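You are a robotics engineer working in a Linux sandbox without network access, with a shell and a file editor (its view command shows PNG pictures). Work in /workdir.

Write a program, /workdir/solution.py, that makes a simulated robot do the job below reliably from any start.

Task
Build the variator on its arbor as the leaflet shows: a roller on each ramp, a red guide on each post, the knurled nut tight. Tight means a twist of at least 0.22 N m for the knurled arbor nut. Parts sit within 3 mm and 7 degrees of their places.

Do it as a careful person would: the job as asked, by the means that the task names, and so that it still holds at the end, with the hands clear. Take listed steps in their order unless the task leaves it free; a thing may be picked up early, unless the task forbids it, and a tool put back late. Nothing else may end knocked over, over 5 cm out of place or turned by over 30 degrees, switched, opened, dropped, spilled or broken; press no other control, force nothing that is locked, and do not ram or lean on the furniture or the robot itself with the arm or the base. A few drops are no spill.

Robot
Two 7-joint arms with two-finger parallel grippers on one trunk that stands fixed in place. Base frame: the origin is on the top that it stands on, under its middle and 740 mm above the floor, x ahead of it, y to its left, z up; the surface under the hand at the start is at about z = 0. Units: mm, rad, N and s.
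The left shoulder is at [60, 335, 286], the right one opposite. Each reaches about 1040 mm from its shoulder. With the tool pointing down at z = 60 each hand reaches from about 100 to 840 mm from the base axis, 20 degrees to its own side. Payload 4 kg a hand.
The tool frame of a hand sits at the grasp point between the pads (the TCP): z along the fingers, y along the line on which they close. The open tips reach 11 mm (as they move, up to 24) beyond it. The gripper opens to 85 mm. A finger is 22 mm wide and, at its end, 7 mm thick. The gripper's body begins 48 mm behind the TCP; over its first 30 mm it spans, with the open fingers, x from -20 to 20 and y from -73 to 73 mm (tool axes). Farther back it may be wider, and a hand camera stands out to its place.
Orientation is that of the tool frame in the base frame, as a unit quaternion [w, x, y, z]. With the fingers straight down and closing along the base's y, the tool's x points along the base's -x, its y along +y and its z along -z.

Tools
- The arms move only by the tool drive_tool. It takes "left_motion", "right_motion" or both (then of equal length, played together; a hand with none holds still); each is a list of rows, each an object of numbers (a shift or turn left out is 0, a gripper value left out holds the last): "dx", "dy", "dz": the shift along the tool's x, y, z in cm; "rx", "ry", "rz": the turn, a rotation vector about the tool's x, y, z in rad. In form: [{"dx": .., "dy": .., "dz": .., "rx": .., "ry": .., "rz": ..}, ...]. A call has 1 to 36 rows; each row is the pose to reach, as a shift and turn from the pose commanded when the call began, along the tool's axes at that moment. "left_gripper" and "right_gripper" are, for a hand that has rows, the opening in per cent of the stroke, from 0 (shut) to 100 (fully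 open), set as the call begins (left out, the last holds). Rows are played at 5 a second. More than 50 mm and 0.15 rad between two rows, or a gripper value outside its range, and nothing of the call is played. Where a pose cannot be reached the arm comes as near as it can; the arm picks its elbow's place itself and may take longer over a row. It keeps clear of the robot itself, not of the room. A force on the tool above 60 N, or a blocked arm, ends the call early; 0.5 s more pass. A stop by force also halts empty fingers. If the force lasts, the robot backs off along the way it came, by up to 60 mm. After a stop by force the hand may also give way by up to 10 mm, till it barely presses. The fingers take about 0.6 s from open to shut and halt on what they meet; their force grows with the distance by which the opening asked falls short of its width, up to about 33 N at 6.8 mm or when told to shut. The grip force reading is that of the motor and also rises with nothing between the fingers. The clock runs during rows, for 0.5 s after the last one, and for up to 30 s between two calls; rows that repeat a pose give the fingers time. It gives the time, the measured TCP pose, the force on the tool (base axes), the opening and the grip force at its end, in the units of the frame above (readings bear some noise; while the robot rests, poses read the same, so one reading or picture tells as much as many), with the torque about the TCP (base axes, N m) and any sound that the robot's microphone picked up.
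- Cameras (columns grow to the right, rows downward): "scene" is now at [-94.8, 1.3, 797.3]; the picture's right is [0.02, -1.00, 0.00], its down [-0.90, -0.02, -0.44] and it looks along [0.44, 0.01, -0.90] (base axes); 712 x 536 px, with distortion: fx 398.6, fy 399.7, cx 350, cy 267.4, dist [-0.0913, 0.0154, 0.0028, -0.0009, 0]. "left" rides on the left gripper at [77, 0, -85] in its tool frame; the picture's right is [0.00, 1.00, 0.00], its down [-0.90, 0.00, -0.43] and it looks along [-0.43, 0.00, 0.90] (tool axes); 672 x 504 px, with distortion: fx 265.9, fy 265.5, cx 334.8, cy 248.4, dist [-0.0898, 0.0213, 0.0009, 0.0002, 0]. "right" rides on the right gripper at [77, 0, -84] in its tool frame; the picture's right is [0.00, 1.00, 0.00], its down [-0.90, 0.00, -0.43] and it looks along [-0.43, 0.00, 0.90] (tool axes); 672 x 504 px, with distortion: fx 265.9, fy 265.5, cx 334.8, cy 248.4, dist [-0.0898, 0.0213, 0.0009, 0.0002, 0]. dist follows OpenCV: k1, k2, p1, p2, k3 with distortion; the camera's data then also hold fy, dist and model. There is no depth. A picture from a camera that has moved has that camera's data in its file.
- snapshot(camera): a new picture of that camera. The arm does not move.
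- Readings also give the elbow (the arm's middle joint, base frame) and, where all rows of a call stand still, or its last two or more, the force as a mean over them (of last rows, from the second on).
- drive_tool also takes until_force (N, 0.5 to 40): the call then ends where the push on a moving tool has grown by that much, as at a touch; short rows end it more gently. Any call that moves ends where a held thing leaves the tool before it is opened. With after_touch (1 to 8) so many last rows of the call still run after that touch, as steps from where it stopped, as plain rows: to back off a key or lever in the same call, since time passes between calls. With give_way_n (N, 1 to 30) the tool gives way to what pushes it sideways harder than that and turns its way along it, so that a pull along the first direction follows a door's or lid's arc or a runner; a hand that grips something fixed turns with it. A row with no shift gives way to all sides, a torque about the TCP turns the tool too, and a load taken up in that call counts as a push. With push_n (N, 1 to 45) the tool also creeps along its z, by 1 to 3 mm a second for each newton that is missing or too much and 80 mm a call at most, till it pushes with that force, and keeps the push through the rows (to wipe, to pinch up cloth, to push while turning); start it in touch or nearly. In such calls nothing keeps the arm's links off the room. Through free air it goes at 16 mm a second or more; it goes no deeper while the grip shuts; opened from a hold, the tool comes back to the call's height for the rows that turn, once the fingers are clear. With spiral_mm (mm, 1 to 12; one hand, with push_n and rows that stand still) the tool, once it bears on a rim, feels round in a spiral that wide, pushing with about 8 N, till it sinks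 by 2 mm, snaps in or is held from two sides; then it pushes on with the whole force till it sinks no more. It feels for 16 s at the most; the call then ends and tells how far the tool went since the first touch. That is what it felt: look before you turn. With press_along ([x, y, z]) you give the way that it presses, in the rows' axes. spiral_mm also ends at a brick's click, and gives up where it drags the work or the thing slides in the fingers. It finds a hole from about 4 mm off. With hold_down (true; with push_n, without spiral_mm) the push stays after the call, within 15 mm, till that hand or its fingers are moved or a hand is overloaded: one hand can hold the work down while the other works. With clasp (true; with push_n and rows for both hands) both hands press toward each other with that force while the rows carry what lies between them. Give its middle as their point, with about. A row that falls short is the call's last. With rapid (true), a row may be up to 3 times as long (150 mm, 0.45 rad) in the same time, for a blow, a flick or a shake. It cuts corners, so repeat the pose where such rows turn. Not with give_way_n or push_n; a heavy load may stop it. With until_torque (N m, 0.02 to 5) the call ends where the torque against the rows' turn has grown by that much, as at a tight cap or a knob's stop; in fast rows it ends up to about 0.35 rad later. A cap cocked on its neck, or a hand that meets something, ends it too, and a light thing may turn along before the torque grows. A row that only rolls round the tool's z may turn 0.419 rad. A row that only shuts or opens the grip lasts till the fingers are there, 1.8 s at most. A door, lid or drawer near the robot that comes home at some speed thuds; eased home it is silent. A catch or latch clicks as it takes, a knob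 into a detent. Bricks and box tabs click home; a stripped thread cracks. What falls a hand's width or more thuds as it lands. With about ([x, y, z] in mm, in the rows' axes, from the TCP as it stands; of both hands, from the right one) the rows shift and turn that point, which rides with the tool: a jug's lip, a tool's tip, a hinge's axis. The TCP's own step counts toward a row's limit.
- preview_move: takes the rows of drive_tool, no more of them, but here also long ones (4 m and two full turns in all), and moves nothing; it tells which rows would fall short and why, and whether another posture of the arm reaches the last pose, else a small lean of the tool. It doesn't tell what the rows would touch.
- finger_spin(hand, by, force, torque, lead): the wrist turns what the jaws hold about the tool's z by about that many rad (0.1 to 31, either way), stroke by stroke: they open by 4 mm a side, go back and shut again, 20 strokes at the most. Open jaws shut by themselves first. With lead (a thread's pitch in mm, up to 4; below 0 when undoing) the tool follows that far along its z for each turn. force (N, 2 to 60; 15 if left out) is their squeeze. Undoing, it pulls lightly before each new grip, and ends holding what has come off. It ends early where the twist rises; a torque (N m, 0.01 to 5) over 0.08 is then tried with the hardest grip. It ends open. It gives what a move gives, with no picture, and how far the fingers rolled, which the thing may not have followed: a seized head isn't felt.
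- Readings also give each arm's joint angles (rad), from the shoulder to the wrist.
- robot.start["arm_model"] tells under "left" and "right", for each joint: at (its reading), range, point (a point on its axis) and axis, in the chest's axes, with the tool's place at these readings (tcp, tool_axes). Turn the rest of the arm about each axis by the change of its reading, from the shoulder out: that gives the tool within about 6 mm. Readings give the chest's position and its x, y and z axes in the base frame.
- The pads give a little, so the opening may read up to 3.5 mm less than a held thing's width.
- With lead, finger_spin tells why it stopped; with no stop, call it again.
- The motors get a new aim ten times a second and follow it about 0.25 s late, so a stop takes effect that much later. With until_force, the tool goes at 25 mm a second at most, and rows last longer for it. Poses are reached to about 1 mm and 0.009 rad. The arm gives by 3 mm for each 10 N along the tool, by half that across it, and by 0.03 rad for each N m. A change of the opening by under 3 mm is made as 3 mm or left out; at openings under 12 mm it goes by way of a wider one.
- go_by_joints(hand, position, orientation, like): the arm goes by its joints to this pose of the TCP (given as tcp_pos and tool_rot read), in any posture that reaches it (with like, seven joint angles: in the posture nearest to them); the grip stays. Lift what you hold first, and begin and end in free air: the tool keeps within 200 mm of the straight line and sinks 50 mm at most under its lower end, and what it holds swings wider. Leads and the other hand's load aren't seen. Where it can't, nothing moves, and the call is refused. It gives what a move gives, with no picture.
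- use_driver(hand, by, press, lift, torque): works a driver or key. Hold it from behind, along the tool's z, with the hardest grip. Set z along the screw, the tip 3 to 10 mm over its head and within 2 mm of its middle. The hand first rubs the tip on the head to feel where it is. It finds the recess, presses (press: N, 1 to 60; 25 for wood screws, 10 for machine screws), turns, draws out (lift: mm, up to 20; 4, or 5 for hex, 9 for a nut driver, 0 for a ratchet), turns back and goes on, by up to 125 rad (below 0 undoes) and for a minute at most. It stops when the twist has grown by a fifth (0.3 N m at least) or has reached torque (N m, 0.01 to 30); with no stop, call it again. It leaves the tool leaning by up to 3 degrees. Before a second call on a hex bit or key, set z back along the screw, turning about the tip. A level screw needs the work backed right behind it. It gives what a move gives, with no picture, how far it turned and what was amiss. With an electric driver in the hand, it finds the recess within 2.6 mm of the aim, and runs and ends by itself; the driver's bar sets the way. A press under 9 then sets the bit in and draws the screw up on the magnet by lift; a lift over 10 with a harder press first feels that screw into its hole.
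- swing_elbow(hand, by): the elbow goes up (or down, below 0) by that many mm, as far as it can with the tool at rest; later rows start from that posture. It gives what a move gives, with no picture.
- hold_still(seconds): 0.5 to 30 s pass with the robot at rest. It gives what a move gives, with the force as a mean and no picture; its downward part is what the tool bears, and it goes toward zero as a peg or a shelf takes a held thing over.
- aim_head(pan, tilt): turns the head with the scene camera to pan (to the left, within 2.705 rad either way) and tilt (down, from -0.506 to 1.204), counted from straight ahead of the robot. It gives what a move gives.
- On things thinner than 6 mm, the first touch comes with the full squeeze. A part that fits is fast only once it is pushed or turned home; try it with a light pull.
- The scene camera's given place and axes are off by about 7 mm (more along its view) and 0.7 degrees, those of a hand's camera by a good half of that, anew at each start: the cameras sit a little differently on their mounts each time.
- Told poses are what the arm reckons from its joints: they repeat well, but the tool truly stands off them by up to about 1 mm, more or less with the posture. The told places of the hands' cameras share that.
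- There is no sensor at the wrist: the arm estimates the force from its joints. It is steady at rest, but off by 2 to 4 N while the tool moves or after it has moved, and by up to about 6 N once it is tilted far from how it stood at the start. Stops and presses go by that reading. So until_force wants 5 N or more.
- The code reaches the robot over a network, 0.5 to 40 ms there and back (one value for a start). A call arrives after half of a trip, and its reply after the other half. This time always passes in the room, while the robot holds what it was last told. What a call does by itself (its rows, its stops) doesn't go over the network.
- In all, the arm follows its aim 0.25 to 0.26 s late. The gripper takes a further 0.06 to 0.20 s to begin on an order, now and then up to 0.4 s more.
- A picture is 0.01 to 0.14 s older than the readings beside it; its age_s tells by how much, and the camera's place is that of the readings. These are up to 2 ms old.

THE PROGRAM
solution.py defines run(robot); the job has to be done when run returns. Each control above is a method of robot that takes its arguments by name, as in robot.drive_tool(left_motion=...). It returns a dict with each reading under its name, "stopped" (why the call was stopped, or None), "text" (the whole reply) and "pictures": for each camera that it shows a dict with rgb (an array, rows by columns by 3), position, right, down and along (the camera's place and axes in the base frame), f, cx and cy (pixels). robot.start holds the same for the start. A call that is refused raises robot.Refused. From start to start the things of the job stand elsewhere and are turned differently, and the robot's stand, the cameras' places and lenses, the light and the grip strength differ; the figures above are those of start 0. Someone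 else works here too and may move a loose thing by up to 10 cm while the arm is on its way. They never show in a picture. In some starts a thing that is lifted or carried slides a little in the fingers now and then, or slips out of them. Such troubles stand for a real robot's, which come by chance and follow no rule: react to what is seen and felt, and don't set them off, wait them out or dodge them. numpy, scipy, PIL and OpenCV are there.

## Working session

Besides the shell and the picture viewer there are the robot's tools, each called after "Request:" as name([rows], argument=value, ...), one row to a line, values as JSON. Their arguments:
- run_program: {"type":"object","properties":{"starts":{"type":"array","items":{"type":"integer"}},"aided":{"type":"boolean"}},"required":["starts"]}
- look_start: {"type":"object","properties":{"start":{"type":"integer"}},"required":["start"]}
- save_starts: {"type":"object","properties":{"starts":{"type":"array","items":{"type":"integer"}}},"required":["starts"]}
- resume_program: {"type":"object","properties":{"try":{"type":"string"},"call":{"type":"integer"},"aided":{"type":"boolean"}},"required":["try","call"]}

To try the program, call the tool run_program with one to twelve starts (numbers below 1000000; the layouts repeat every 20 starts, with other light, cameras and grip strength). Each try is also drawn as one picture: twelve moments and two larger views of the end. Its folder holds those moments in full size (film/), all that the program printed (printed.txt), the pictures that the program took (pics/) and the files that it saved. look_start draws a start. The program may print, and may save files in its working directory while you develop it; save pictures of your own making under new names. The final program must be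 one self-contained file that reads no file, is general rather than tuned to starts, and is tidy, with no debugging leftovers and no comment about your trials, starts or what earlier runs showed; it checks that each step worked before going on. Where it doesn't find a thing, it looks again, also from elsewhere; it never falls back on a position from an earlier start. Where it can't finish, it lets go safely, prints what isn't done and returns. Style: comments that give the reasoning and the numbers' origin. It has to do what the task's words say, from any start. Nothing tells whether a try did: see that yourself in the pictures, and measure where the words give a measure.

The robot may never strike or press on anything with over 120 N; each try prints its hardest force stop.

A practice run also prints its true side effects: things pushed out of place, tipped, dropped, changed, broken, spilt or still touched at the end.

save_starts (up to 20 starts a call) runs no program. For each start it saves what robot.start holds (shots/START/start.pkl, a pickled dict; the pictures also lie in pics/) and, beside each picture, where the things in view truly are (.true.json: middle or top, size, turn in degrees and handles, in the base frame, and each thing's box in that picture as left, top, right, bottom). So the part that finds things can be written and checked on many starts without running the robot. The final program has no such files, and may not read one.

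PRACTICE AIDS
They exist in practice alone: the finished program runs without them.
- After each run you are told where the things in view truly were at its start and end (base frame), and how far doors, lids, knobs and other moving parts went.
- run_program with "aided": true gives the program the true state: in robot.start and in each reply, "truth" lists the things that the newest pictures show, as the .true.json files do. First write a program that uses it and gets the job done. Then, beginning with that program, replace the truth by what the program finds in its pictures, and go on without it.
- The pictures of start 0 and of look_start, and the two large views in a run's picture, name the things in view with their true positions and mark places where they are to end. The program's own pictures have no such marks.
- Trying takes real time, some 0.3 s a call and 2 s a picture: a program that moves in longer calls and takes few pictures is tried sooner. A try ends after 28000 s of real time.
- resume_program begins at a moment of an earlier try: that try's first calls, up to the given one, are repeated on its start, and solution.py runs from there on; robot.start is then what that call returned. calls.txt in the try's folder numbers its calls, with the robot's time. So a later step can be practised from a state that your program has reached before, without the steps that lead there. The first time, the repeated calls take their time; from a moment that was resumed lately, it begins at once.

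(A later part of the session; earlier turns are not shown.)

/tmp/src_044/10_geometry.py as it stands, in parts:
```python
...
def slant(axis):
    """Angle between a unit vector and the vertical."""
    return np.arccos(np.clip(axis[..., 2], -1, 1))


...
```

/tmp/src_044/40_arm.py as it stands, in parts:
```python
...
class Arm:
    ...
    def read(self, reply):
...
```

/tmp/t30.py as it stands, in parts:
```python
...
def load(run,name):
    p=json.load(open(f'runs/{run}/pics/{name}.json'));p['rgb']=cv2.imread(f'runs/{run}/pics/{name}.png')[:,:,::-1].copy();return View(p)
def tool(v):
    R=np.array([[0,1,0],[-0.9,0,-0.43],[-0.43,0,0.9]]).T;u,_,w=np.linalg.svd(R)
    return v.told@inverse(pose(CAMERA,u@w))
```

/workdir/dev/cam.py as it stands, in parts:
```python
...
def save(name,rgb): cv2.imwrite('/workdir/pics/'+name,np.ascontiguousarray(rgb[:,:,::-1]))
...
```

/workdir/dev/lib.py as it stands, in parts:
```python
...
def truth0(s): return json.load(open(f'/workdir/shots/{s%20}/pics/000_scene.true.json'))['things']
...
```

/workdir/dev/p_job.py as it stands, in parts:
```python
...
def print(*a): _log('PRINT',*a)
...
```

```bash
cd /workdir && cat runs/044_start247/printed.txt; wc -l runs/044_start247/calls.txt; ls runs/044_start247 runs/044_start247/pics | head -30; head -c 1500 runs/044_start247/calls.txt; cat /tmp/t30.py; cat dev/lib.py | head -120; ls dev
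```

```text
no view of the guide
no view of the guide
no view of the guide
no view of the guide
no view of the guide
no view of the guide
no view of the guide
no view of the guide
no view of the guide
Looking for the guide all over the bench.
no clear way for the right arm
no clear way for the right arm
no clear way for the right arm
no clear way for the right arm
no clear way for the right arm
no clear way for the right arm
The variator is built and its nut is tight.
1011 runs/044_start247/calls.txt
runs/044_start247:
calls.txt
film
film.png
pics
printed.txt
solution.py

runs/044_start247/pics:
000_left.json
000_left.png
000_right.json
000_right.png
000_scene.json
000_scene.png
010_scene.json
010_scene.png
014_right.json
014_right.png
017_right.json
017_right.png
020_right.json
020_right.png
024_right.json
024_right.png
027_right.json
027_right.png
031_right.json
031_right.png
034_right.json
1 0.1 s preview_move
2 4.5 s drive_tool
3 8.8 s drive_tool
4 8.9 s preview_move
5 13.2 s drive_tool
6 17.6 s drive_tool
7 18.8 s aim_head
8 18.8 s snapshot
9 19.4 s preview_move
10 24.0 s drive_tool
11 24.0 s snapshot
12 24.2 s preview_move
13 25.7 s drive_tool
14 25.8 s snapshot
15 26.0 s preview_move
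16 27.9 s drive_tool
17 28.0 s snapshot
18 28.2 s preview_move
19 30.7 s drive_tool
20 30.8 s snapshot
21 31.0 s preview_move
22 33.9 s drive_tool
23 33.9 s snapshot
24 34.2 s preview_move
25 37.7 s drive_tool
26 37.8 s snapshot
27 38.1 s preview_move
28 41.2 s drive_tool
29 41.3 s snapshot
30 41.6 s preview_move
31 44.4 s drive_tool
32 44.4 s snapshot
33 45.1 s preview_move
34 48.9 s drive_tool
35 48.9 s snapshot
36 49.0 s preview_move
37 51.3 s drive_tool
38 51.4 s snapshot
39 51.5 s preview_move
40 53.4 s drive_tool
41 53.4 s snapshot
42 53.5 s preview_move
43 55.5 s drive_tool
44 55.5 s snapshot
45 55.6 s preview_move
46 57.8 s drive_tool
47 57.8 s snapshot
48 57.9 s preview_move
49 59.6 s drive_tool
50 59.7 s preview_move
51 63.9 s drive_tool
52 63.9 s snapshot
53 64.1 s preview_move
54 65.6 s drive_tool
55 65.7 s snapshot
56 65.8 s preview_move
57 67.8 s drive_tool
58 67.8 s snapshot
59 68.0 s preview_move
60 70.6 s drive_tool
61 70.6 s snapshot
62 70.8 s preview_move
63 73.6 s drive_tool
64 73.7 s snapshot
65 73.9 s preview_move
66 77.5 s drive_tool
67 77.5 s snapshot
68 77.8 s preview_move
69 80.9 s drive_tool
70 81.0 s snapshot
71 81.4 s preview_move
72 84.1 s drive_toexec(open('/workdir/dev/lib.py').read())
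def load(run,name):
    p=json.load(open(f'runs/{run}/pics/{name}.json'));p['rgb']=cv2.imread(f'runs/{run}/pics/{name}.png')[:,:,::-1].copy();return View(p)
def tool(v):
    R=np.array([[0,1,0],[-0.9,0,-0.43],[-0.43,0,0.9]]).T;u,_,w=np.linalg.svd(R)
    return v.told@inverse(pose(CAMERA,u@w))
import sys,glob,pickle,json; sys.path.insert(0,'/workdir/dev')
import cam
exec(compile(''.join(open(f).read() for f in sorted(glob.glob('/workdir/src/*.py'))),'src','exec'))
_log=lambda *a:print(*a)
np.set_printoptions(precision=2,suppress=True,linewidth=200)
def records(run):
    out=[]
    with open(f'{run}/rec.pkl','rb') as f:
        while True:
            try: out.append(pickle.load(f))
            except EOFError: return out
def unpack(p): return {**p,'rgb':cv2.imdecode(p['rgb'],cv2.IMREAD_COLOR)}
def asdict(v): return dict(position=v.eye,right=v.pose[:3,0],down=v.pose[:3,1],along=v.pose[:3,2],f=v.focal[0],fy=v.focal[1],cx=v.middle[0],cy=v.middle[1],dist=v.lens,rgb=v.rgb)
def overlay(things,v,c,half,n=360,others=()):
    q=cam.aim(asdict(v),c,half,n);im=q['rgb']
    for shape,T in things:
        pts=visible_edges(shape,T,v,others)[0]
        if len(pts):
            for u in cam.proj(q,pts): cv2.circle(im,tuple(int(round(a*16)) for a in u),12,(0,255,0),-1,cv2.LINE_AA,4)
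    return im
def full(things,v):
    im=v.rgb.copy()
    for shape,T in things:
        for u in visible_edges(shape,T,v)[1]: im[int(round(u[1])),int(round(u[0]))]=(0,255,0)
    return im
def truth0(s): return json.load(open(f'/workdir/shots/{s%20}/pics/000_scene.true.json'))['things']
class End(BaseException): pass
class Replay:
    class Refused(Exception): pass
    def __init__(s,run,stop=None):
        s.R=records(run); s.n=0; s.stop=stop; s.start=s._get(0)
    def _get(s,i):
        r=dict(s.R[i][2])
        if r.get('pictures'): r['pictures']={c:unpack(p) for c,p in r['pictures'].items()}
        return r
    def __getattr__(s,name):
        def call(**kw):
            if name=='preview_move' and (s.n+1>=len(s.R) or s.R[s.n+1][0]!=name): return {}
            s.n+=1
            while s.n<len(s.R) and s.R[s.n][0]=='preview_move' and name!='preview_move': s.n+=1
            if s.n>=len(s.R) or s.n==s.stop: raise End()
            if s.R[s.n][0]!=name: print('DIVERGED at',s.n,name,s.R[s.n][0]); raise End()
            if 'refused' in s.R[s.n][2]: raise s.Refused(s.R[s.n][2]['refused'])
            return s._get(s.n)
        return call
def views_of(run,fixes=None):
    """{call number: View}"""
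    R=records(run);out={};last=R[0][2]
    if fixes is None:
        st=pickle.load(open(f'{run}/state.pkl','rb'));fixes={h:st[h][0] for h in('left','right') if h in st}
    for n,(name,kw,r) in enumerate(R):
        if 'time_s' in r and 'left_tcp_pos' in r: last=r
        if name=='snapshot':
            c=kw['camera'];hand=[]
            if c!='scene':
                w,*q=last[c+'_tool_rot'];hand=[(fingers(int(round(last[c+'_width']))),pose(last[c+'_tcp_pos'],Rotation.from_quat([*q,w]).as_matrix()))]
            out[n]=View(unpack(r['pictures'][c]),fixes.get(c,np.eye(4)),hand);out[n].cam=c
    return out
def survey_of(run):
    """bench, survey views, calibration views, truth"""
    V=views_of(run);st=pickle.load(open(run+'/state.pkl','rb'));rp=Replay(run)
    b=Bench(rp);A=st['right'][1]
    b.arbor=b.board=A;b.leaflet=A@st['leaflet']@shift(z=4)
    sv=[v for h in('left','right') for n,v in V.items() if st[h][3]<n<=st[h][4]]
    cv=[v for h in('left','right') for n,v in V.items() if st[h][2]<n<=st[h][3]]
    return b,sv,cv,truth0(int(run.split('start')[1]))
def states(run):
    out=[]
    with open(f'{run}/states.pkl','rb') as f:
        while True:
            try: out.append(pickle.load(f))
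            except EOFError: return out
def run_views(run):
    f=states(run)[0]['fix'];return views_of(run,dict(left=f[0],right=f[1]))
def crop(v,half=30,n=400,z=25,things=()):
    return overlay(things,v,apply(v.hand[0][1],(0,0,z)),half,n)
ba.py
base.py
cal004.pkl
cam.py
col.py
dims.py
dims2.py
ed.py
fing.py
fix.py
kin.py
lib.py
p_cock.py
p_drop.py
p_job.py
p_push.py
p_reach.py
p_scoop.py
p_survey.py
rec.py
swiv.py
x_nut.py
x_torque.py
```

```bash
cd /workdir && cat src/10_geometry.py src/30_vision.py
```

```text
"""Builds the variator on its arbor: spacer, boss, pulley, six rollers, ramp plate, three guides, washer, nut.

Every thing has a model of edges and solids. The edges are matched to the pictures to find it, and the solids
serve to plan holds and ways that touch nothing else. Each part goes round one loop until it is seen in its
seat: look where it is, plan a move, grip, look how it sits in the fingers, put it down by feel, look again.
So a part that has been shifted, has slid or has fallen is simply found anew, and taken from there.
"""

from contextlib import suppress
from functools import cached_property, lru_cache
from itertools import product

import cv2
import numpy as np
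from scipy.linalg import eigvalsh
from scipy.ndimage import maximum_filter
from scipy.optimize import least_squares
from scipy.spatial import ConvexHull
from scipy.spatial.transform import Rotation

PI = np.pi
UP = np.array([0.0, 0.0, 1.0])


# ---------------------------------------------------------------- poses
# A pose is a 4 x 4 matrix; lengths are in mm and angles in rad.

def pose(position=(0, 0, 0), turn=(0, 0, 0)):
    """Pose from a position and a rotation vector or rotation matrix."""
    T = np.eye(4)
    turn = np.asarray(turn, float)
    T[:3, :3] = cv2.Rodrigues(turn)[0] if turn.ndim == 1 else turn
    T[:3, 3] = position
    return T


def shift(x=0.0, y=0.0, z=0.0):
    return pose((x, y, z))


def spin(x=0.0, y=0.0, z=0.0):
    return pose(turn=(x, y, z))


def apply(T, points):
    return np.asarray(points, float) @ T[:3, :3].T + T[:3, 3]


def inverse(T):
    return np.linalg.inv(T)


def rotvec(R):
    return Rotation.from_matrix(R[:3, :3]).as_rotvec()


def unit(v):
    v = np.asarray(v, float)
    return v / np.maximum(np.linalg.norm(v, axis=-1, keepdims=True), 1e-9)


def wrap(angle, period=2 * PI):
    return (angle + period / 2) % period - period / 2


def heading(v):
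    return np.arctan2(v[1], v[0])


def slant(axis):
    """Angle between a unit vector and the vertical."""
    return np.arccos(np.clip(axis[..., 2], -1, 1))


def apart(A, B):
    """Level distance between two poses."""
    return np.linalg.norm(A[:2, 3] - B[:2, 3])


def grid(*axes):
    return np.stack(np.meshgrid(*axes, indexing="ij"), -1).reshape(-1, len(axes))


def steps(reach, step):
    """Values from -reach to reach that include 0."""
    n = int(round(reach / step))
    return np.arange(-n, n + 1) * step


# ---------------------------------------------------------------- shapes

class Shape:
    """A thing's model: solids that hide what is behind them, and edges that show in pictures."""

    def __init__(self, spacing=1.5):
        self.spacing = spacing              # between the samples along an edge
        self.points = np.zeros((0, 3))      # samples of the sharp edges
        self.tangents = np.zeros((0, 3))
        self.walls = []                     # round walls: their outline depends on the view
        self.tubes = []
        self.boxes = []

    def _edge(self, points, tangents):
        self.points = np.vstack([self.points, points])
        self.tangents = np.vstack([self.tangents, np.broadcast_to(tangents, points.shape)])
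        return self

    def line(self, a, b, frame=np.eye(4)):
        a, b = apply(frame, a), apply(frame, b)
        n = max(1, int(np.linalg.norm(b - a) / self.spacing))
        return self._edge(a + np.outer((np.arange(n) + 1) / (n + 1), b - a), unit(b - a))

    def outline(self, corners, frame=np.eye(4), closed=True):
        for a, b in zip(corners, corners[1:] + corners[:1] * closed):
            self.line(a, b, frame)
        return self

    def circle(self, radius, z, start=0.0, end=2 * PI, frame=np.eye(4)):
        n = max(8, int((end - start) * radius / self.spacing))
        a = start + (end - start) * (np.arange(n) + 0.5) / n
        points = np.c_[radius * np.cos(a), radius * np.sin(a), np.full(n, z)]
        tangents = np.c_[-np.sin(a), np.cos(a), np.zeros(n)]
        return self._edge(apply(frame, points), tangents @ frame[:3, :3].T)

    def wall(self, radius, low, high):
        self.walls.append((radius, np.arange(low + self.spacing / 2, high, self.spacing)))
        return self

    def tube(self, inner, outer, low, high):
        self.tubes.append((inner, outer, low, high))
        return self

    def box(self, low, high, frame=np.eye(4)):
        self.boxes.append((np.array(low, float), np.array(high, float), inverse(frame)))
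        return self

    def edges(self, eye):
        """Edge samples and their directions for a camera at eye (own axes)."""
        points, tangents = [self.points], [self.tangents]
        for radius, z in self.walls:
            out = np.hypot(eye[0], eye[1])
            if out > 1.5 * radius:
                for a in heading(eye) + np.array([-1, 1]) * np.arccos(radius / out):
                    points.append(grid([radius * np.cos(a)], [radius * np.sin(a)], z))
                    tangents.append(np.tile(UP, (len(z), 1)))
        return np.vstack(points), np.vstack(tangents)

    def hides(self, points, eye, grow):
        """Which points lie behind the solids, grown by grow, for a camera at eye (own axes)."""
        def behind(low, high, into=np.eye(4)):
            p = apply(into, points)
            ray = apply(into, eye) - p + 1e-9
            a, b = (low - grow - p) / ray, (high + grow - p) / ray
            return np.maximum(np.minimum(a, b).max(1), 0) < np.minimum(np.maximum(a, b).min(1), 1)

        suspect = behind(*self.bounds)
        if not suspect.any():
            return suspect
        points, hidden = points[suspect], np.zeros(suspect.sum(), bool)
        for box in self.boxes:
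            hidden |= behind(*box)
        ray = eye - points + 1e-9
        nearest = -(points[:, :2] * ray[:, :2]).sum(1) / (ray[:, :2] ** 2).sum(1)
        for inner, outer, low, high in self.tubes:
            a, b = (low - grow - points[:, 2]) / ray[:, 2], (high + grow - points[:, 2]) / ray[:, 2]
            a, b = np.clip(np.minimum(a, b), 0, 1), np.clip(np.maximum(a, b), 0, 1)
            at_a, at_b, least = (np.hypot(*(points[:, :2] + t[:, None] * ray[:, :2]).T)
                                 for t in (a, b, np.clip(nearest, a, b)))
            hidden |= (b > a) & (least < outer + grow) & (np.maximum(at_a, at_b) > inner - grow)
        suspect[suspect] = hidden
        return suspect

    def gap(self, points):
        """Distance of each point (own axes) from the solids; below 0 inside them."""
        beyond = [np.maximum(low - p, p - high)
                  for low, high, into in self.boxes for p in [apply(into, points)]]
        r, z = np.hypot(points[:, 0], points[:, 1]), points[:, 2]
        beyond += [np.c_[np.maximum((inner or -outer) - r, r - outer), np.maximum(low - z, z - high)]
                   for inner, outer, low, high in self.tubes]
        return np.min([np.linalg.norm(np.maximum(b, 0), axis=1) + np.minimum(b.max(1), 0)
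                       for b in beyond], axis=0)

    def bulk(self, step):
        """Points all through the solids, for tests of clearance."""
        def span(a, b):
            return np.linspace(a, b, max(2, int(np.ceil((b - a) / step)) + 1))
        cloud = [apply(inverse(into), grid(*map(span, low, high))) for low, high, into in self.boxes]
        for inner, outer, low, high in self.tubes:
            r, a, z = grid(span(inner, outer), span(0, 2 * PI * outer) / outer, span(low, high)).T
            cloud.append(np.c_[r * np.cos(a), r * np.sin(a), z])
        return np.vstack(cloud)

    @cached_property
    def bounds(self):
        corners = [apply(inverse(into), grid(*zip(low, high))) for low, high, into in self.boxes]
        corners += [[(-outer, -outer, low), (outer, outer, high)] for _, outer, low, high in self.tubes]
        return np.vstack(corners).min(0), np.vstack(corners).max(0)


# ---------------------------------------------------------------- pictures

class View:
    """One picture, with the camera's pose and what of the hand stands in its way."""

    def __init__(self, picture, fix=np.eye(4), hand=()):
        u, _, v = np.linalg.svd(np.array([picture[k] for k in ("right", "down", "along")], float).T)
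        self.told = pose(picture["position"], u @ v)
        self.pose = self.told @ fix
        self.focal = np.array([picture["f"], picture.get("fy", picture["f"])])
        self.middle = np.array([picture["cx"], picture["cy"]])
        self.lens = picture.get("dist", np.zeros(5))
        self.rgb = np.asarray(picture["rgb"], np.uint8)
        self.hand = list(hand)
        # The grain: what is left of the brightness after taking off its local mean.
        grey = self.rgb.mean(2, dtype=np.float32)
        self.grain = 1.5 * float(np.median(np.abs(grey - cv2.blur(grey, (3, 3))))) + 0.3

    @property
    def eye(self):
        return self.pose[:3, 3]

    def project(self, points):
        """Pixels of points; those that are far out of view go to (-99, -99)."""
        c = (points - self.eye) @ self.pose[:3, :3]
        depth = np.maximum(c[..., 2], 1e-3)
        x, y = c[..., 0] / depth, c[..., 1] / depth
        k1, k2, p1, p2, k3 = self.lens
        r2 = np.minimum(x * x + y * y, 4.0)
        scale = 1 + r2 * (k1 + r2 * (k2 + r2 * k3))
        flat = np.stack([x * scale + 2 * p1 * x * y + p2 * (r2 + 2 * x * x),
                         y * scale + 2 * p2 * x * y + p1 * (r2 + 2 * y * y)], -1)
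        return np.where((r2 < 4.0)[..., None], flat * self.focal + self.middle, -99.0)

    def ray(self, pixel):
        flat = (np.reshape(pixel, (1, 1, 2)) - self.middle) / self.focal
        return unit(self.pose[:3, :3] @ [*cv2.undistortPoints(flat, np.eye(3), np.array(self.lens, float))[0, 0], 1])

    def onto(self, pixel, height):
        """Where a pixel's ray meets a level plane."""
        ray = self.ray(pixel)
        return self.eye + ray * (height - self.eye[2]) / ray[2]

    def within(self, pixels, border=4):
        return ((pixels > border) & (pixels < np.array(self.rgb.shape[1::-1]) - 1 - border)).all(-1)

    def sees(self, points, others=()):
        """Which points are in the picture and behind neither the hand nor the (shape, pose) others."""
        seen = self.within(self.project(points))
        for things, grow in ((self.hand, 0.6), (others, -0.3)):
            for shape, T in things:
                back = inverse(T)
                seen &= ~shape.hides(apply(back, points), apply(back, self.eye), grow)
        return seen

    # Derived pictures take up to 4 MB each, so only the latest few are kept.

    @lru_cache(maxsize=5)
    def smooth(self):
        return cv2.GaussianBlur(self.rgb.astype(np.float32), (0, 0), 0.6)

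    @lru_cache(maxsize=8)
    def colour(self, name):
        """How surely each pixel has this colour, 0 to 1. Ratios of channels hold in light and shade.

        The limits for red and yellow lie halfway between those parts and the wood. The blue is
        so dull that a colour cast can mimic it, so it counts from the picture's usual colour."""
        red, green, blue = np.log(self.smooth() + 8).transpose(2, 0, 1)
        excess = {"red": red - green - 0.43, "yellow": green - blue - 0.52,
                  "blue": blue - green - np.median(blue - green) - 0.22}[name]
        return np.clip(0.5 + excess / 0.2, 0, 1)

    @lru_cache(maxsize=12)
    def field(self, blur):
        """Each pixel's edge direction as a vector of twice its angle, of length up to 1.

        Metal shows brighter or darker than its ground from view to view, so only an edge's
        direction is used, not its sign; changes as weak as the grain fade out."""
        if blur:
            return cv2.GaussianBlur(self.field(0), (0, 0), blur)
        smooth = self.smooth()
        gx, gy = cv2.Scharr(smooth, -1, 1, 0) / 32, cv2.Scharr(smooth, -1, 0, 1) / 32
        field = np.dstack([(gx * gx - gy * gy).sum(2), (2 * gx * gy).sum(2)])
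        return field / ((gx * gx + gy * gy).sum(2) + (3 + 1.5 * self.grain) ** 2)[..., None]

    def clutter(self):
        """High where edges run in many directions, as on any part; straight edges and wood grain cancel."""
        field = self.field(0)
        return (cv2.GaussianBlur(np.linalg.norm(field, axis=2), (0, 0), 6)
                - np.linalg.norm(cv2.GaussianBlur(field, (0, 0), 6), axis=2))


def sample(image, pixels, how=cv2.INTER_LINEAR):
    """Values of a picture at an (n, m, 2) array of pixels."""
    return cv2.remap(image, np.asarray(pixels, np.float32), None, how)


def visible_edges(shape, T, view, others=()):
    """The shape's edge samples that the view shows: points, their pixels, and the normals there."""
    eye = apply(inverse(T), view.eye)
    own, tangents = shape.edges(eye)
    free = ~shape.hides(own, eye, -0.25)
    points, tangents = apply(T, own[free]), tangents[free] @ T[:3, :3].T
    # An edge that points nearly at the camera has no usable direction in the picture.
    keep = view.sees(points, others) & (np.abs((unit(points - view.eye) * tangents).sum(1)) < 0.94)
    points, tangents = points[keep], tangents[keep]
    pixels = view.project(points)
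    return points, pixels, unit(view.project(points + 0.1 * tangents) - pixels)[:, ::-1] * [1, -1]


def agreement(view, pixels, normals, blur):
    """How well the picture's edges at (n, m, 2) pixels run across the m normals: -1 to 1."""
    x, y = normals.astype(np.float32).T
    field = sample(view.field(blur), pixels)
    return field[..., 0] * (x * x - y * y) + field[..., 1] * (2 * x * y)


def match(shape, T, views, others=()):
    """Share of the shape's edges that the views show in their places: about 0 to 1.

    The worse direction in each picture counts, so that one long edge of the board, say, makes no match."""
    total, count = 0.0, 20
    for view in views:
        _, pixels, normals = visible_edges(shape, T, view, others)
        found = agreement(view, pixels[None], normals, 0)[0] if len(pixels) else np.zeros(0)
        shown, due = normals.T * found @ normals, normals.T @ normals + 2 * np.eye(2)
        total += len(pixels) * (0.7 * eigvalsh(shown, due)[0] + 0.3 * np.trace(shown) / np.trace(due))
        count += len(pixels)
    return total / count


def search(shape, poses, offsets, views, blur, others=()):
    """For each pose its best shift among the offsets: a list of (score, pose), best first."""
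    middle = np.mean([T[:3, 3] for T in poses], axis=0)
    moves = [(view.project(middle + offsets) - view.project(middle))[:, None].astype(np.float32) for view in views]
    results = []
    for T in poses:
        total, count = np.zeros(len(offsets)), 10
        for view, move in zip(views, moves):
            _, pixels, normals = visible_edges(shape, T, view, others)
            if len(pixels):
                every = 1 + len(pixels) // 70
                total += every * agreement(view, pixels[::every].astype(np.float32) + move,
                                           normals[::every], blur).sum(1)
                count += len(pixels)
        best = total.argmax()
        results.append((total[best] / count, shift(*offsets[best]) @ T))
    return sorted(results, key=lambda r: -r[0])


def edge_offsets(view, pixels, normals, reach):
    """From each pixel along its normal: the way to the likeliest edge, and its weight (0 to 1)."""
    along = steps(reach + 1.5, 0.5)
    line = sample(view.smooth(), pixels[:, None] + along[:, None] * normals[:, None],
                  cv2.INTER_CUBIC)
    slope = np.linalg.norm(line[:, 2:] - line[:, :-2], axis=2)
    before, at, after = slope[:, :-2], slope[:, 1:-1], slope[:, 2:]
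    along = along[2:-2]
    merit = np.sqrt(at) * np.exp(-(along / reach) ** 2) * ((at >= before) & (at > after))
    pick = np.arange(len(pixels)), merit.argmax(1)
    before, at, after = before[pick], at[pick], after[pick]
    fine = 0.25 * (after - before) / np.maximum(2 * at - before - after, 1e-6)
    weight = (merit[pick] > 0) * at ** 2 / (at ** 2 + (8 + 3 * view.grain) ** 2)
    return along[pick[1]] + np.clip(fine, -0.25, 0.25), weight


def edge_equations(shape, T, view, reach, others=()):
    """Linear equations for a small motion of the shape (shift, turn about its origin; base axes).

    Gives rows, the offsets in pixels that they should make, and weights in which stray edges
    count little."""
    points, pixels, normals = visible_edges(shape, T, view, others)
    if not len(points):
        return np.zeros((0, 6)), np.zeros(0), np.zeros(0)
    offsets, weights = edge_offsets(view, pixels, normals, reach)
    pull = np.stack([((view.project(points + 0.1 * e) - pixels) * normals).sum(1) * 10
                     for e in np.eye(3)], 1)
    rows = np.hstack([pull, np.cross(points - T[:3, 3], pull)])
    return rows, offsets, weights / (1 + (offsets / (0.45 * reach)) ** 2)


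def fit(shape, T, views, slack, reach=3.0, others=(), axes=np.eye(3)):
    """Draw the shape onto the pictures' edges, starting up to reach pixels off.

    slack: how far it is expected to be off, as three shifts and three turns along axes."""
    basis = np.kron(np.eye(2), axes) * np.asarray(slack, float)
    moved = np.zeros(6)
    for now in np.r_[np.geomspace(reach, 1.5, 4), 1.5, 1.5]:
        rows, offsets, weights = map(np.concatenate, zip(
            *(edge_equations(shape, T, view, now, others) for view in views)))
        rows = rows @ basis
        # Neighbouring samples err together, so each counts as a measure good to one pixel.
        step = np.linalg.solve(rows.T * weights @ rows + np.eye(6), rows.T @ (weights * offsets) - moved)
        moved += step
        step = basis @ step
        T = pose(T[:3, 3] + step[:3], pose(turn=step[3:])[:3, :3] @ T[:3, :3])
    return T
```

```bash
cd /workdir && cat dev/rec.py dev/p_job.py dev/p_drop.py dev/p_scoop.py resume.py build.py dev/ed.py; cat /tmp/t20.py; cat /tmp/t49.py
```

```text
# ---- development only: records every call for replay
import pickle as _pk, time as _tm, traceback as _tb
np.set_printoptions(precision=2,suppress=True,linewidth=200)
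class _Rec:
    def __init__(s,robot):
        s._r=robot; s.start=robot.start; s.Refused=robot.Refused; s.f=open('rec.pkl','wb'); s.n=0; s.last=robot.start; s.truth={}
        s._put('start',{},robot.start)
    def _put(s,name,kw,r):
        r=dict(r)
        if r.get('pictures'):
            r['pictures']={c:{**p,'rgb':cv2.imencode('.png',np.ascontiguousarray(p['rgb']),[cv2.IMWRITE_PNG_COMPRESSION,1])[1]} for c,p in r['pictures'].items()}
        _pk.dump((name,kw,r),s.f); s.f.flush()
    def __getattr__(s,name):
        def call(**kw):
            try: r=getattr(s._r,name)(**kw)
            except s.Refused as e:
                s._put(name,kw,{'refused':str(e)}); s.n+=1; _log('REFUSED',name,str(e)[:200]); raise
            s._put(name,kw,r); s.n+=1
            if 'time_s' in r: s.last=r
            if r.get('truth'): s.truth['all']=r['truth']
            if r.get('stopped'): _log('   stop:',name,str(r['stopped'])[:160])
            return r
        return call
_lf=None; _R=None; _print=print
def _log(*a):
    global _lf
    if _lf is None: _lf=open('log.txt','w')
    _print(f'[{_R.n if _R else 0} {_R.last["time_s"] if _R else 0:.0f}s]',*a,file=_lf,flush=True)
def _nut(arm):
    y=[x['yaw'] for x in _R.truth.get('all',[]) if x['name'].split()[-1]=='nut']
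    _log('      nut',y,arm.moment[2],arm.width)
_run=run; _RESUME=None
def print(*a): _log('PRINT',*a)
def _near(kind,T):
    L=_R.truth.get('all') or []
    key={'roller':'weight'}.get(kind.name,kind.name.split()[-1]); c=apply(T,kind.middle)
    L=[x for x in L if key==x['name'].split()[-1]]
    if not L: return None,c
    return min(L,key=lambda x:np.linalg.norm(c-x['centre'])),c
def _truth(kind,T,axes=np.eye(3)):
    x,c=_near(kind,T)
    return f"true-est {(np.array(x['centre'])-c)@axes} tilt {x['tilt']} yaw {x['yaw']}" if x else ''
def _held(arm):
    T=arm.tcp@inverse(arm.grip);t=_truth(arm.load.kind,T,arm.tcp[:3,:3])
    if t: _log('     held',t,'est tilt %.0f'%np.degrees(slant(T[:3,2])))
def _found(part):
    _log('FOUND',part.kind.name,part.pose[:3,3],'tilt %.0f yaw %.1f'%(np.degrees(slant(part.pose[:3,2])),np.degrees(heading(part.pose[:3,0]))),'m %.2f'%getattr(part,'match',0),_truth(part.kind,part.pose))
def _checkpoint(job):
    b=job.bench
    st=dict(n=_R.n,arbor=b.arbor,board=b.board,leaflet=b.leaflet,fix=[a.fix for a in b.arms],active=b.active and b.active.name,
            parts=[(p.pose,p.fitted,p.staged) for p in b.parts],spots=job.spots,ruler=job.ruler,start={k:_R.start[k] for k in('arm_model','chest position')})
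    with open('states.pkl','ab') as f: _pk.dump(st,f)
    _log('CHECKPOINT',sum(p.fitted for p in b.parts),'missing',[p.kind.name for p in b.parts if p.pose is None],'cpu %.0f'%_tm.process_time())
def _restore(job):
    if not _RESUME: return False
    st,b=_RESUME,job.bench
    b.arbor,b.board,b.leaflet,job.spots=st['arbor'],st['board'],st['leaflet'],st['spots']
    job.ruler=st.get('ruler')
    for a,f in zip(b.arms,st['fix']):
        a.fix=f
        if a.name==st['active']: b.active=a
    for p,(T,f,n) in zip(b.parts,st['parts']): p.pose,p.fitted,p.staged=T,f,n
    return True
def run(robot):
    global _R
    if _RESUME: robot.start={**_RESUME['start'],**robot.hold_still(seconds=0.5)}
    robot=_R=_Rec(robot); t=_tm.time()
    try: _run(robot)
    except Exception:
        _log(_tb.format_exc()); _print(_tb.format_exc()[-200:])
    _print('calls',_R.n,'real %.0f s cpu %.0f s'%(_tm.time()-t,_tm.process_time()))
def _after(job): pass
def _stop(job): return False
_gb=Job.get_bearings
Job.get_bearings=lambda self: _restore(self) or _gb(self)
# development only: lets go of some parts on their way, to practise the recovery
_put0=Job.put; _rng=None; _todo=None
def _put(self,arm,plan):
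    global _rng,_todo
    b=self.bench
    if _rng is None:
        _rng=np.random.default_rng(int(abs(b.arbor[0,3]*1e6))%100000)
        w=np.array([3,2,2,1,1,1,1,1,1,3,1.5,1.5,1.5,3,3.]);_todo=set(_rng.choice(15,4,replace=False,p=w/w.sum()).tolist());_log('DROPS',_todo)
    part=arm.load;k=b.parts.index(part)
    if k in _todo and plan.seating:
        _todo.discard(k)
        height=SHAFT_TOP+12-apply(plan.goal,part.kind.cloud)[:,2].min()
        path=b.route(arm,shift(z=height)@plan.goal@arm.grip,arm.width)
        if path:
            share=_rng.uniform(0.3,0.95)
            arm.follow(lambda s:path(s*share))
            _log('DROP',part.kind.name,'share %.2f'%share,(arm.tcp@inverse(arm.grip))[:3,3],'arbor',b.arbor[:2,3])
            arm.drive([path(min(1,share+0.04)),path(min(1,share+0.08))],arm.span+6);arm.jaws(0)
            arm.check_grip()
    return _put0(self,arm,plan)
Job.put=_put
def _show(robot,tag):
    r=robot.snapshot(camera='right'); L=r.get('truth',[])
    p=[x for x in L if 'pulley' in x['name']][0]
    R=sorted([x for x in L if 'roller' in x['name'] and x['centre'][2]>60],key=lambda x:x['centre'][0])
    P=pose((359.4,90.2,0),(0,0,np.radians(p['yaw']-60)))
    x=R[0]
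    _print(tag,'pulley',p['yaw'],'roller',apply(inverse(P),x['centre']).round(1),'yaw',x['yaw']-p['yaw']+60,'tilt',x['tilt'],x['foot_top_z'])
    return P,x
def _run(robot):
    arm=Arm(robot,'right'); R0=spin(z=np.radians(150))@arm.tcp
    P,x=_show(robot,'start')
    for push,y0,roll,moves in _TRIES:
        _print('TRY',push,y0,moves)
        t0=pose(apply(P,(27,y0,88+fingertip(0))),(P@R0@spin(z=roll))[:3,:3])
        arm.move(shift(z=25)@t0,0,pace=0.3); arm.jaws(0)
        arm.feel(t0,UP,5,1.5)
        _show(robot,f'  {apply(inverse(P),apply(arm.tcp,(0,0,fingertip(0)))).round(1)} {arm.force}')
        for k in moves:
            arm.read(robot.drive_tool(**arm.rows([pose(P[:3,1]*k*j/4)@arm.aim for j in range(1,5)]),push_n=push))
            _show(robot,f'  {apply(inverse(P),apply(arm.tcp,(0,0,fingertip(0)))).round(1)} {arm.force}')
        arm.move(shift(z=35)@arm.aim,pace=0.2)
        P,x=_show(robot,'after')
        if not 20<x['tilt']<65: break
# python resume.py RUN K [python statements on st]: builds solution.py to resume at the checkpoint with K parts fitted
import sys,pickle,os,base64,numpy as np
run,k=sys.argv[1],int(sys.argv[2]);S=[]
with open(f'runs/{run}/states.pkl','rb') as f:
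    while True:
        try: S.append(pickle.load(f))
        except EOFError: break
st=[s for s in S if sum(p[1] for p in s['parts'])==k][0]
st.setdefault('start',{q:pickle.load(open(f'runs/{run}/rec.pkl','rb'))[2][q] for q in('arm_model','chest position')})
for c in sys.argv[3:]: exec(c)
os.system('python build.py rec p_job '+os.environ.get('TAIL',''))
open('solution.py','a').write('\nimport base64\n_RESUME=_pk.loads(base64.b64decode(%r))\n'%base64.b64encode(pickle.dumps(st)))
print('checkpoint at call',st['n'])
import sys,glob
s=''.join(open(f).read() for f in sorted(glob.glob('/workdir/src/*.py')))
if not sys.argv[1:]: s=''.join(l for l in s.splitlines(True) if '#DEV' not in l)
for t in sys.argv[1:]: s+='\n\n'+open(f'/workdir/dev/{t}.py').read()
open('/workdir/solution.py','w').write(s)
compile(s,'solution.py','exec'); print(len(s.splitlines()),'lines')
def sub(p,*pairs):
    p='/workdir/src/'+p;s=open(p).read()
    for a,b in pairs:
        assert a in s,a
        s=s.replace(a,b)
    open(p,'w').write(s)
def between(p,a,b,new):
    p='/workdir/src/'+p;s=open(p).read()
    i=s.index(a);j=s.index(b,i) if b else len(s)
    open(p,'w').write(s[:i]+new+s[j:])
exec(open('/workdir/dev/lib.py').read())
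import time
_truth=lambda *a:''
def setup(run,k):
    V=run_views(run);st=[s for s in states(run) if sum(p[1] for p in s['parts'])==k][0]
    J=Job(Replay(run));b=J.bench;b.arbor,b.board,b.leaflet=st['arbor'],st['board'],st['leaflet']
    for p,(T,f,n) in zip(b.parts,st['parts']): p.pose,p.fitted=T,f
    return V,J,b
exec(open('/tmp/t30.py').read())
R='044_start247'
names=sorted([f.split('/')[-1][:-4] for f in glob.glob(f'runs/{R}/pics/*.png')],key=lambda n:int(n.split('_')[0]))
i=[i for i in range(4,len(names)-1) if 'scene' in names[i] and 'scene' in names[i+1]][0]
for n in names[i-7:i+50]:
    if 'scene' in n: print(n,end=' ');continue
    T=tool(load(R,n));print(n,T[:3,3].round(0),'%.1f'%slant(-T[:3,2]),end=' | ')
cam.save('a.png',np.hstack([load(R,names[i-6]).rgb[:504],load(R,names[i+2]).rgb[:504]]))
```

```bash
cd /workdir && cat > /tmp/t50.py <<'E'
exec(open('/tmp/t30.py').read())
import os
run='044_start247'
names=sorted((f[:-4] for f in os.listdir(f'runs/{run}/pics') if f.endswith('.png') and 'scene' not in f), key=lambda s:int(s.split('_')[0]))
for n in names:
    if 740<int(n.split('_')[0])<930:
        T=tool(load(run,n)); print(n,T[:3,3],'lean %.2f'%slant(-T[:3,2]),T[:3,2])
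E
python /tmp/t50.py; awk '$1>740 && $1<900 {printf "%s:%s:%s ",$1,$2,substr($4,1,4)}' runs/044_start247/calls.txt
```

```text
741_left [ 421.03 -186.06   85.42] lean 0.00 [-0. -0. -1.]
745_left [ 384.79 -235.87   70.99] lean 0.00 [ 0.  0. -1.]
752_left [310.7   41.01 144.33] lean 0.01 [-0.   -0.01 -1.  ]
761_left [336.6   94.77 168.15] lean 0.00 [ 0. -0. -1.]
764_left [261.11  97.   167.47] lean 0.00 [ 0. -0. -1.]
767_left [253.72  23.32 168.71] lean 0.00 [ 0. -0. -1.]
771_left [181.88 248.21  85.23] lean 0.70 [-0.63  0.13 -0.77]
774_left [156.74 309.71 117.23] lean 0.70 [-0.63  0.13 -0.77]
777_left [205.33 355.3   84.59] lean 0.70 [-0.63  0.13 -0.77]
806_left [207.61 354.14  83.87] lean 0.70 [-0.63  0.14 -0.77]
809_left [158.4  308.63 117.29] lean 0.69 [-0.62  0.14 -0.77]
812_left [183.8  246.1   84.45] lean 0.70 [-0.63  0.14 -0.77]
841_left [206.9  355.18  83.7 ] lean 0.70 [-0.63  0.15 -0.76]
844_left [158.21 308.56 116.38] lean 0.70 [-0.63  0.14 -0.77]
847_left [184.07 246.2   83.57] lean 0.70 [-0.63  0.14 -0.76]
877_left [207.43 354.55  83.33] lean 0.70 [-0.63  0.14 -0.76]
880_left [158.22 308.8  117.27] lean 0.70 [-0.63  0.14 -0.76]
883_left [182.88 246.19  84.01] lean 0.71 [-0.63  0.14 -0.76]
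899_left [208.45 354.2   84.6 ] lean 0.70 [-0.63  0.14 -0.77]
902_left [158.31 308.73 117.12] lean 0.70 [-0.63  0.14 -0.77]
905_left [183.57 246.02  84.17] lean 0.70 [-0.63  0.14 -0.76]
741:865.8:prev 742:867.1:driv 743:867.2:snap 744:868.2:prev 745:871.4:driv 746:872.2:prev 747:872.4:prev 748:872.6:prev 749:872.9:prev 750:873.1:prev 751:873.2:prev 752:873.5:prev 753:873.7:prev 754:873.8:prev 755:877.1:driv 756:877.3:prev 757:877.6:prev 758:877.8:prev 759:878.0:prev 760:878.1:prev 761:878.2:prev 762:878.4:prev 763:878.6:prev 764:878.7:prev 765:878.9:prev 766:879.6:driv 767:879.7:snap 768:880.2:prev 769:883.6:driv 770:883.7:prev 771:886.9:driv 772:886.9:snap 773:887.0:prev 774:888.3:driv 775:888.4:snap 776:888.5:prev 777:889.8:driv 778:889.9:snap 779:891.0:prev 780:894.5:driv 781:895.2:prev 782:895.5:prev 783:895.7:prev 784:895.9:prev 785:896.1:prev 786:896.2:prev 787:896.4:prev 788:896.6:prev 789:896.8:prev 790:900.1:driv 791:900.3:prev 792:900.6:prev 793:900.8:prev 794:901.0:prev 795:901.1:prev 796:901.2:prev 797:901.4:prev 798:901.5:prev 799:901.7:prev 800:901.8:prev 801:902.6:driv 802:902.6:snap 803:903.1:prev 804:906.5:driv 805:906.6:prev 806:909.8:driv 807:909.8:snap 808:909.9:prev 809:911.2:driv 810:911.3:snap 811:911.4:prev 812:912.7:driv 813:912.8:snap 814:913.9:prev 815:917.4:driv 816:918.1:prev 817:918.3:prev 818:918.5:prev 819:918.7:prev 820:918.9:prev 821:919.1:prev 822:919.3:prev 823:919.5:prev 824:919.6:prev 825:923.7:driv 826:923.9:prev 827:924.1:prev 828:924.3:prev 829:924.6:prev 830:924.7:prev 831:924.9:prev 832:925.0:prev 833:925.2:prev 834:925.3:prev 835:925.5:prev 836:925.6:prev 837:927.1:driv 838:927.2:snap 839:927.7:prev 840:931.1:driv 841:931.2:prev 842:934.5:driv 843:934.6:snap 844:934.7:prev 845:936.0:driv 846:936.1:snap 847:936.1:prev 848:937.5:driv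 849:937.5:snap 850:939.1:prev 851:942.6:driv 852:943.8:prev 853:944.3:prev 854:944.8:prev 855:948.1:driv 856:948.4:prev 857:948.7:prev 858:949.1:prev 859:950.3:driv 860:950.4:snap 861:950.9:prev 862:954.4:driv 863:954.5:prev 864:957.7:driv 865:957.7:snap 866:957.8:prev 867:959.2:driv 868:959.2:snap 869:959.3:prev 870:960.7:driv 871:960.7:snap 872:963.3:prev 873:966.7:driv 874:967.5:prev 875:967.7:prev 876:967.9:prev 877:968.1:prev 878:968.4:prev 879:968.6:prev 880:968.8:prev 881:969.0:prev 882:969.1:prev 883:972.5:driv 884:972.7:prev 885:972.9:prev 886:973.1:prev 887:973.3:prev 888:973.4:prev 889:973.6:prev 890:973.8:prev 891:973.9:prev 892:974.0:prev 893:974.2:prev 894:975.0:driv 895:975.0:snap 896:975.5:prev 897:978.9:driv 898:979.0:prev 899:982.4:driv 
```

```bash
cd /workdir && python /tmp/t49.py
```

```text
598_left [302.  20. 158.] 0.0 | 599_scene 602_left [ 410. -174.   53.] 0.3 | 605_left [ 388. -243.   67.] 0.3 | 608_left [ 456. -269.   87.] 0.3 | 616_right [ 475. -228.   59.] 0.3 | 625_right [468. 461.  48.] 1.0 | 631_scene 634_scene 636_scene 638_scene 640_scene 642_scene 644_scene 646_scene 648_scene 650_scene 653_right [163.  45. 220.] 0.0 | 656_right [350.  76. 220.] 0.3 | 659_right [ 359. -148.  220.] 0.0 | 662_right [ 516. -214.  220.] 0.4 | 665_right [ 375. -377.  220.] 0.0 | 668_right [ 511. -494.  219.] 0.4 | 671_right [ 265. -650.  219.] 0.0 | 676_left [164. -46. 222.] 0.0 | 679_left [352. -77. 220.] 0.3 | 682_left [358. 148. 219.] 0.0 | 685_left [516. 214. 220.] 0.4 | 688_left [376. 378. 219.] 0.0 | 691_left [511. 495. 219.] 0.4 | 695_left [265. 650. 219.] 0.0 | 698_left [425. 520.  74.] 0.0 | 701_left [397. 450.  73.] 0.0 | 704_left [463. 416.  72.] 0.0 | 708_left [468. 476.  66.] 0.0 | 716_left [272.  42. 161.] 0.0 | 722_scene 725_left [260. 101.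 158.] 0.0 | 728_left [199.  59. 158.] 0.0 | 731_left [235.  -6. 157.] 0.0 | 732_scene 735_left [ 326. -241.   86.] 0.0 | 738_left [ 349. -170.   86.] 0.0 | 741_left [ 421. -186.   85.] 0.0 | 745_left [ 385. -236.   71.] 0.0 | 752_left [311.  41. 144.] 0.0 | 758_scene 761_left [337.  95. 168.] 0.0 | 764_left [261.  97. 167.] 0.0 | 767_left [254.  23. 169.] 0.0 | 768_scene 771_left [182. 248.  85.] 0.7 | 774_left [157. 310. 117.] 0.7 | 777_left [205. 355.  85.] 0.7 | 801_scene 806_left [208. 354.  84.] 0.7 | 809_left [158. 309. 117.] 0.7 | 
```

View /workdir/pics/a.png

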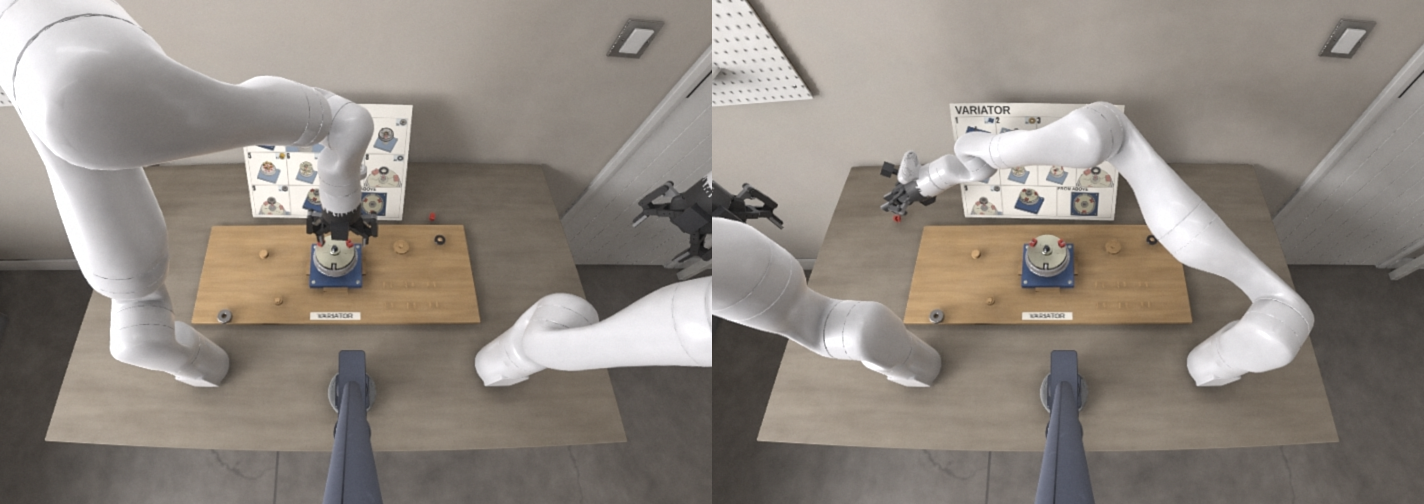

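```bash
cd /workdir && cat > /tmp/t50.py <<'E'
exec(open('/tmp/t30.py').read())
import os
run='044_start247'
names=sorted((f[:-4] for f in os.listdir(f'runs/{run}/pics') if f.endswith('.png')), key=lambda s:int(s.split('_')[0]))
for n in names:
    if 790<int(n.split('_')[0]):
        if 'scene' in n: print(n); continue
        T=tool(load(run,n)); print(n,T[:3,3].round(0),'lean %.2f'%slant(-T[:3,2]),end=' | ')
print([(x['name'],x['centre']) for x in truth0(7) if 'nut' in x['name'] or 'arbor' in x['name'] or 'leaf' in x['name']])
S=[n for n in names if 'scene' in n and int(n.split('_')[0])>790]
cam.save('a.png',np.vstack([np.hstack([load(run,n).rgb[100:480,60:560] for n in S[k:k+3]]) for k in (0,3)]))
E
python /tmp/t50.py
```

```text
801_scene
806_left [208. 354.  84.] lean 0.70 | 809_left [158. 309. 117.] lean 0.69 | 812_left [184. 246.  84.] lean 0.70 | 836_scene
841_left [207. 355.  84.] lean 0.70 | 844_left [158. 309. 116.] lean 0.70 | 847_left [184. 246.  84.] lean 0.70 | 872_scene
877_left [207. 355.  83.] lean 0.70 | 880_left [158. 309. 117.] lean 0.70 | 883_left [183. 246.  84.] lean 0.71 | 894_scene
899_left [208. 354.  85.] lean 0.70 | 902_left [158. 309. 117.] lean 0.70 | 905_left [184. 246.  84.] lean 0.70 | 929_scene
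934_left [207. 353.  84.] lean 0.70 | 937_left [158. 309. 117.] lean 0.69 | 940_left [183. 247.  84.] lean 0.70 | 964_scene
969_left [207. 354.  85.] lean 0.70 | 972_left [158. 309. 117.] lean 0.70 | 975_left [183. 247.  84.] lean 0.70 | 979_left [183. 303.  70.] lean 0.52 | 986_left [415. 336.  62.] lean 0.52 | 992_scene
995_left [403. 388.  88.] lean 0.35 | 998_left [357. 333. 105.] lean 0.34 | 1001_left [405. 280.  88.] lean 0.35 | 1005_left [408. 335.  70.] lean 0.01 | 1012_left [310.  38. 149.] lean 0.00 | 1037_scene
1040_left [252.  23. 178.] lean 0.00 | 1043_left [262.  96. 177.] lean 0.00 | 1046_left [336.  95. 177.] lean 0.00 | [('arbor washer', [385.0, -235.0, 22.0]), ('knurled arbor nut', [173.0, 305.0, 20.0]), ('variator leaflet', [563.0, 67.0, 133.0])]
```

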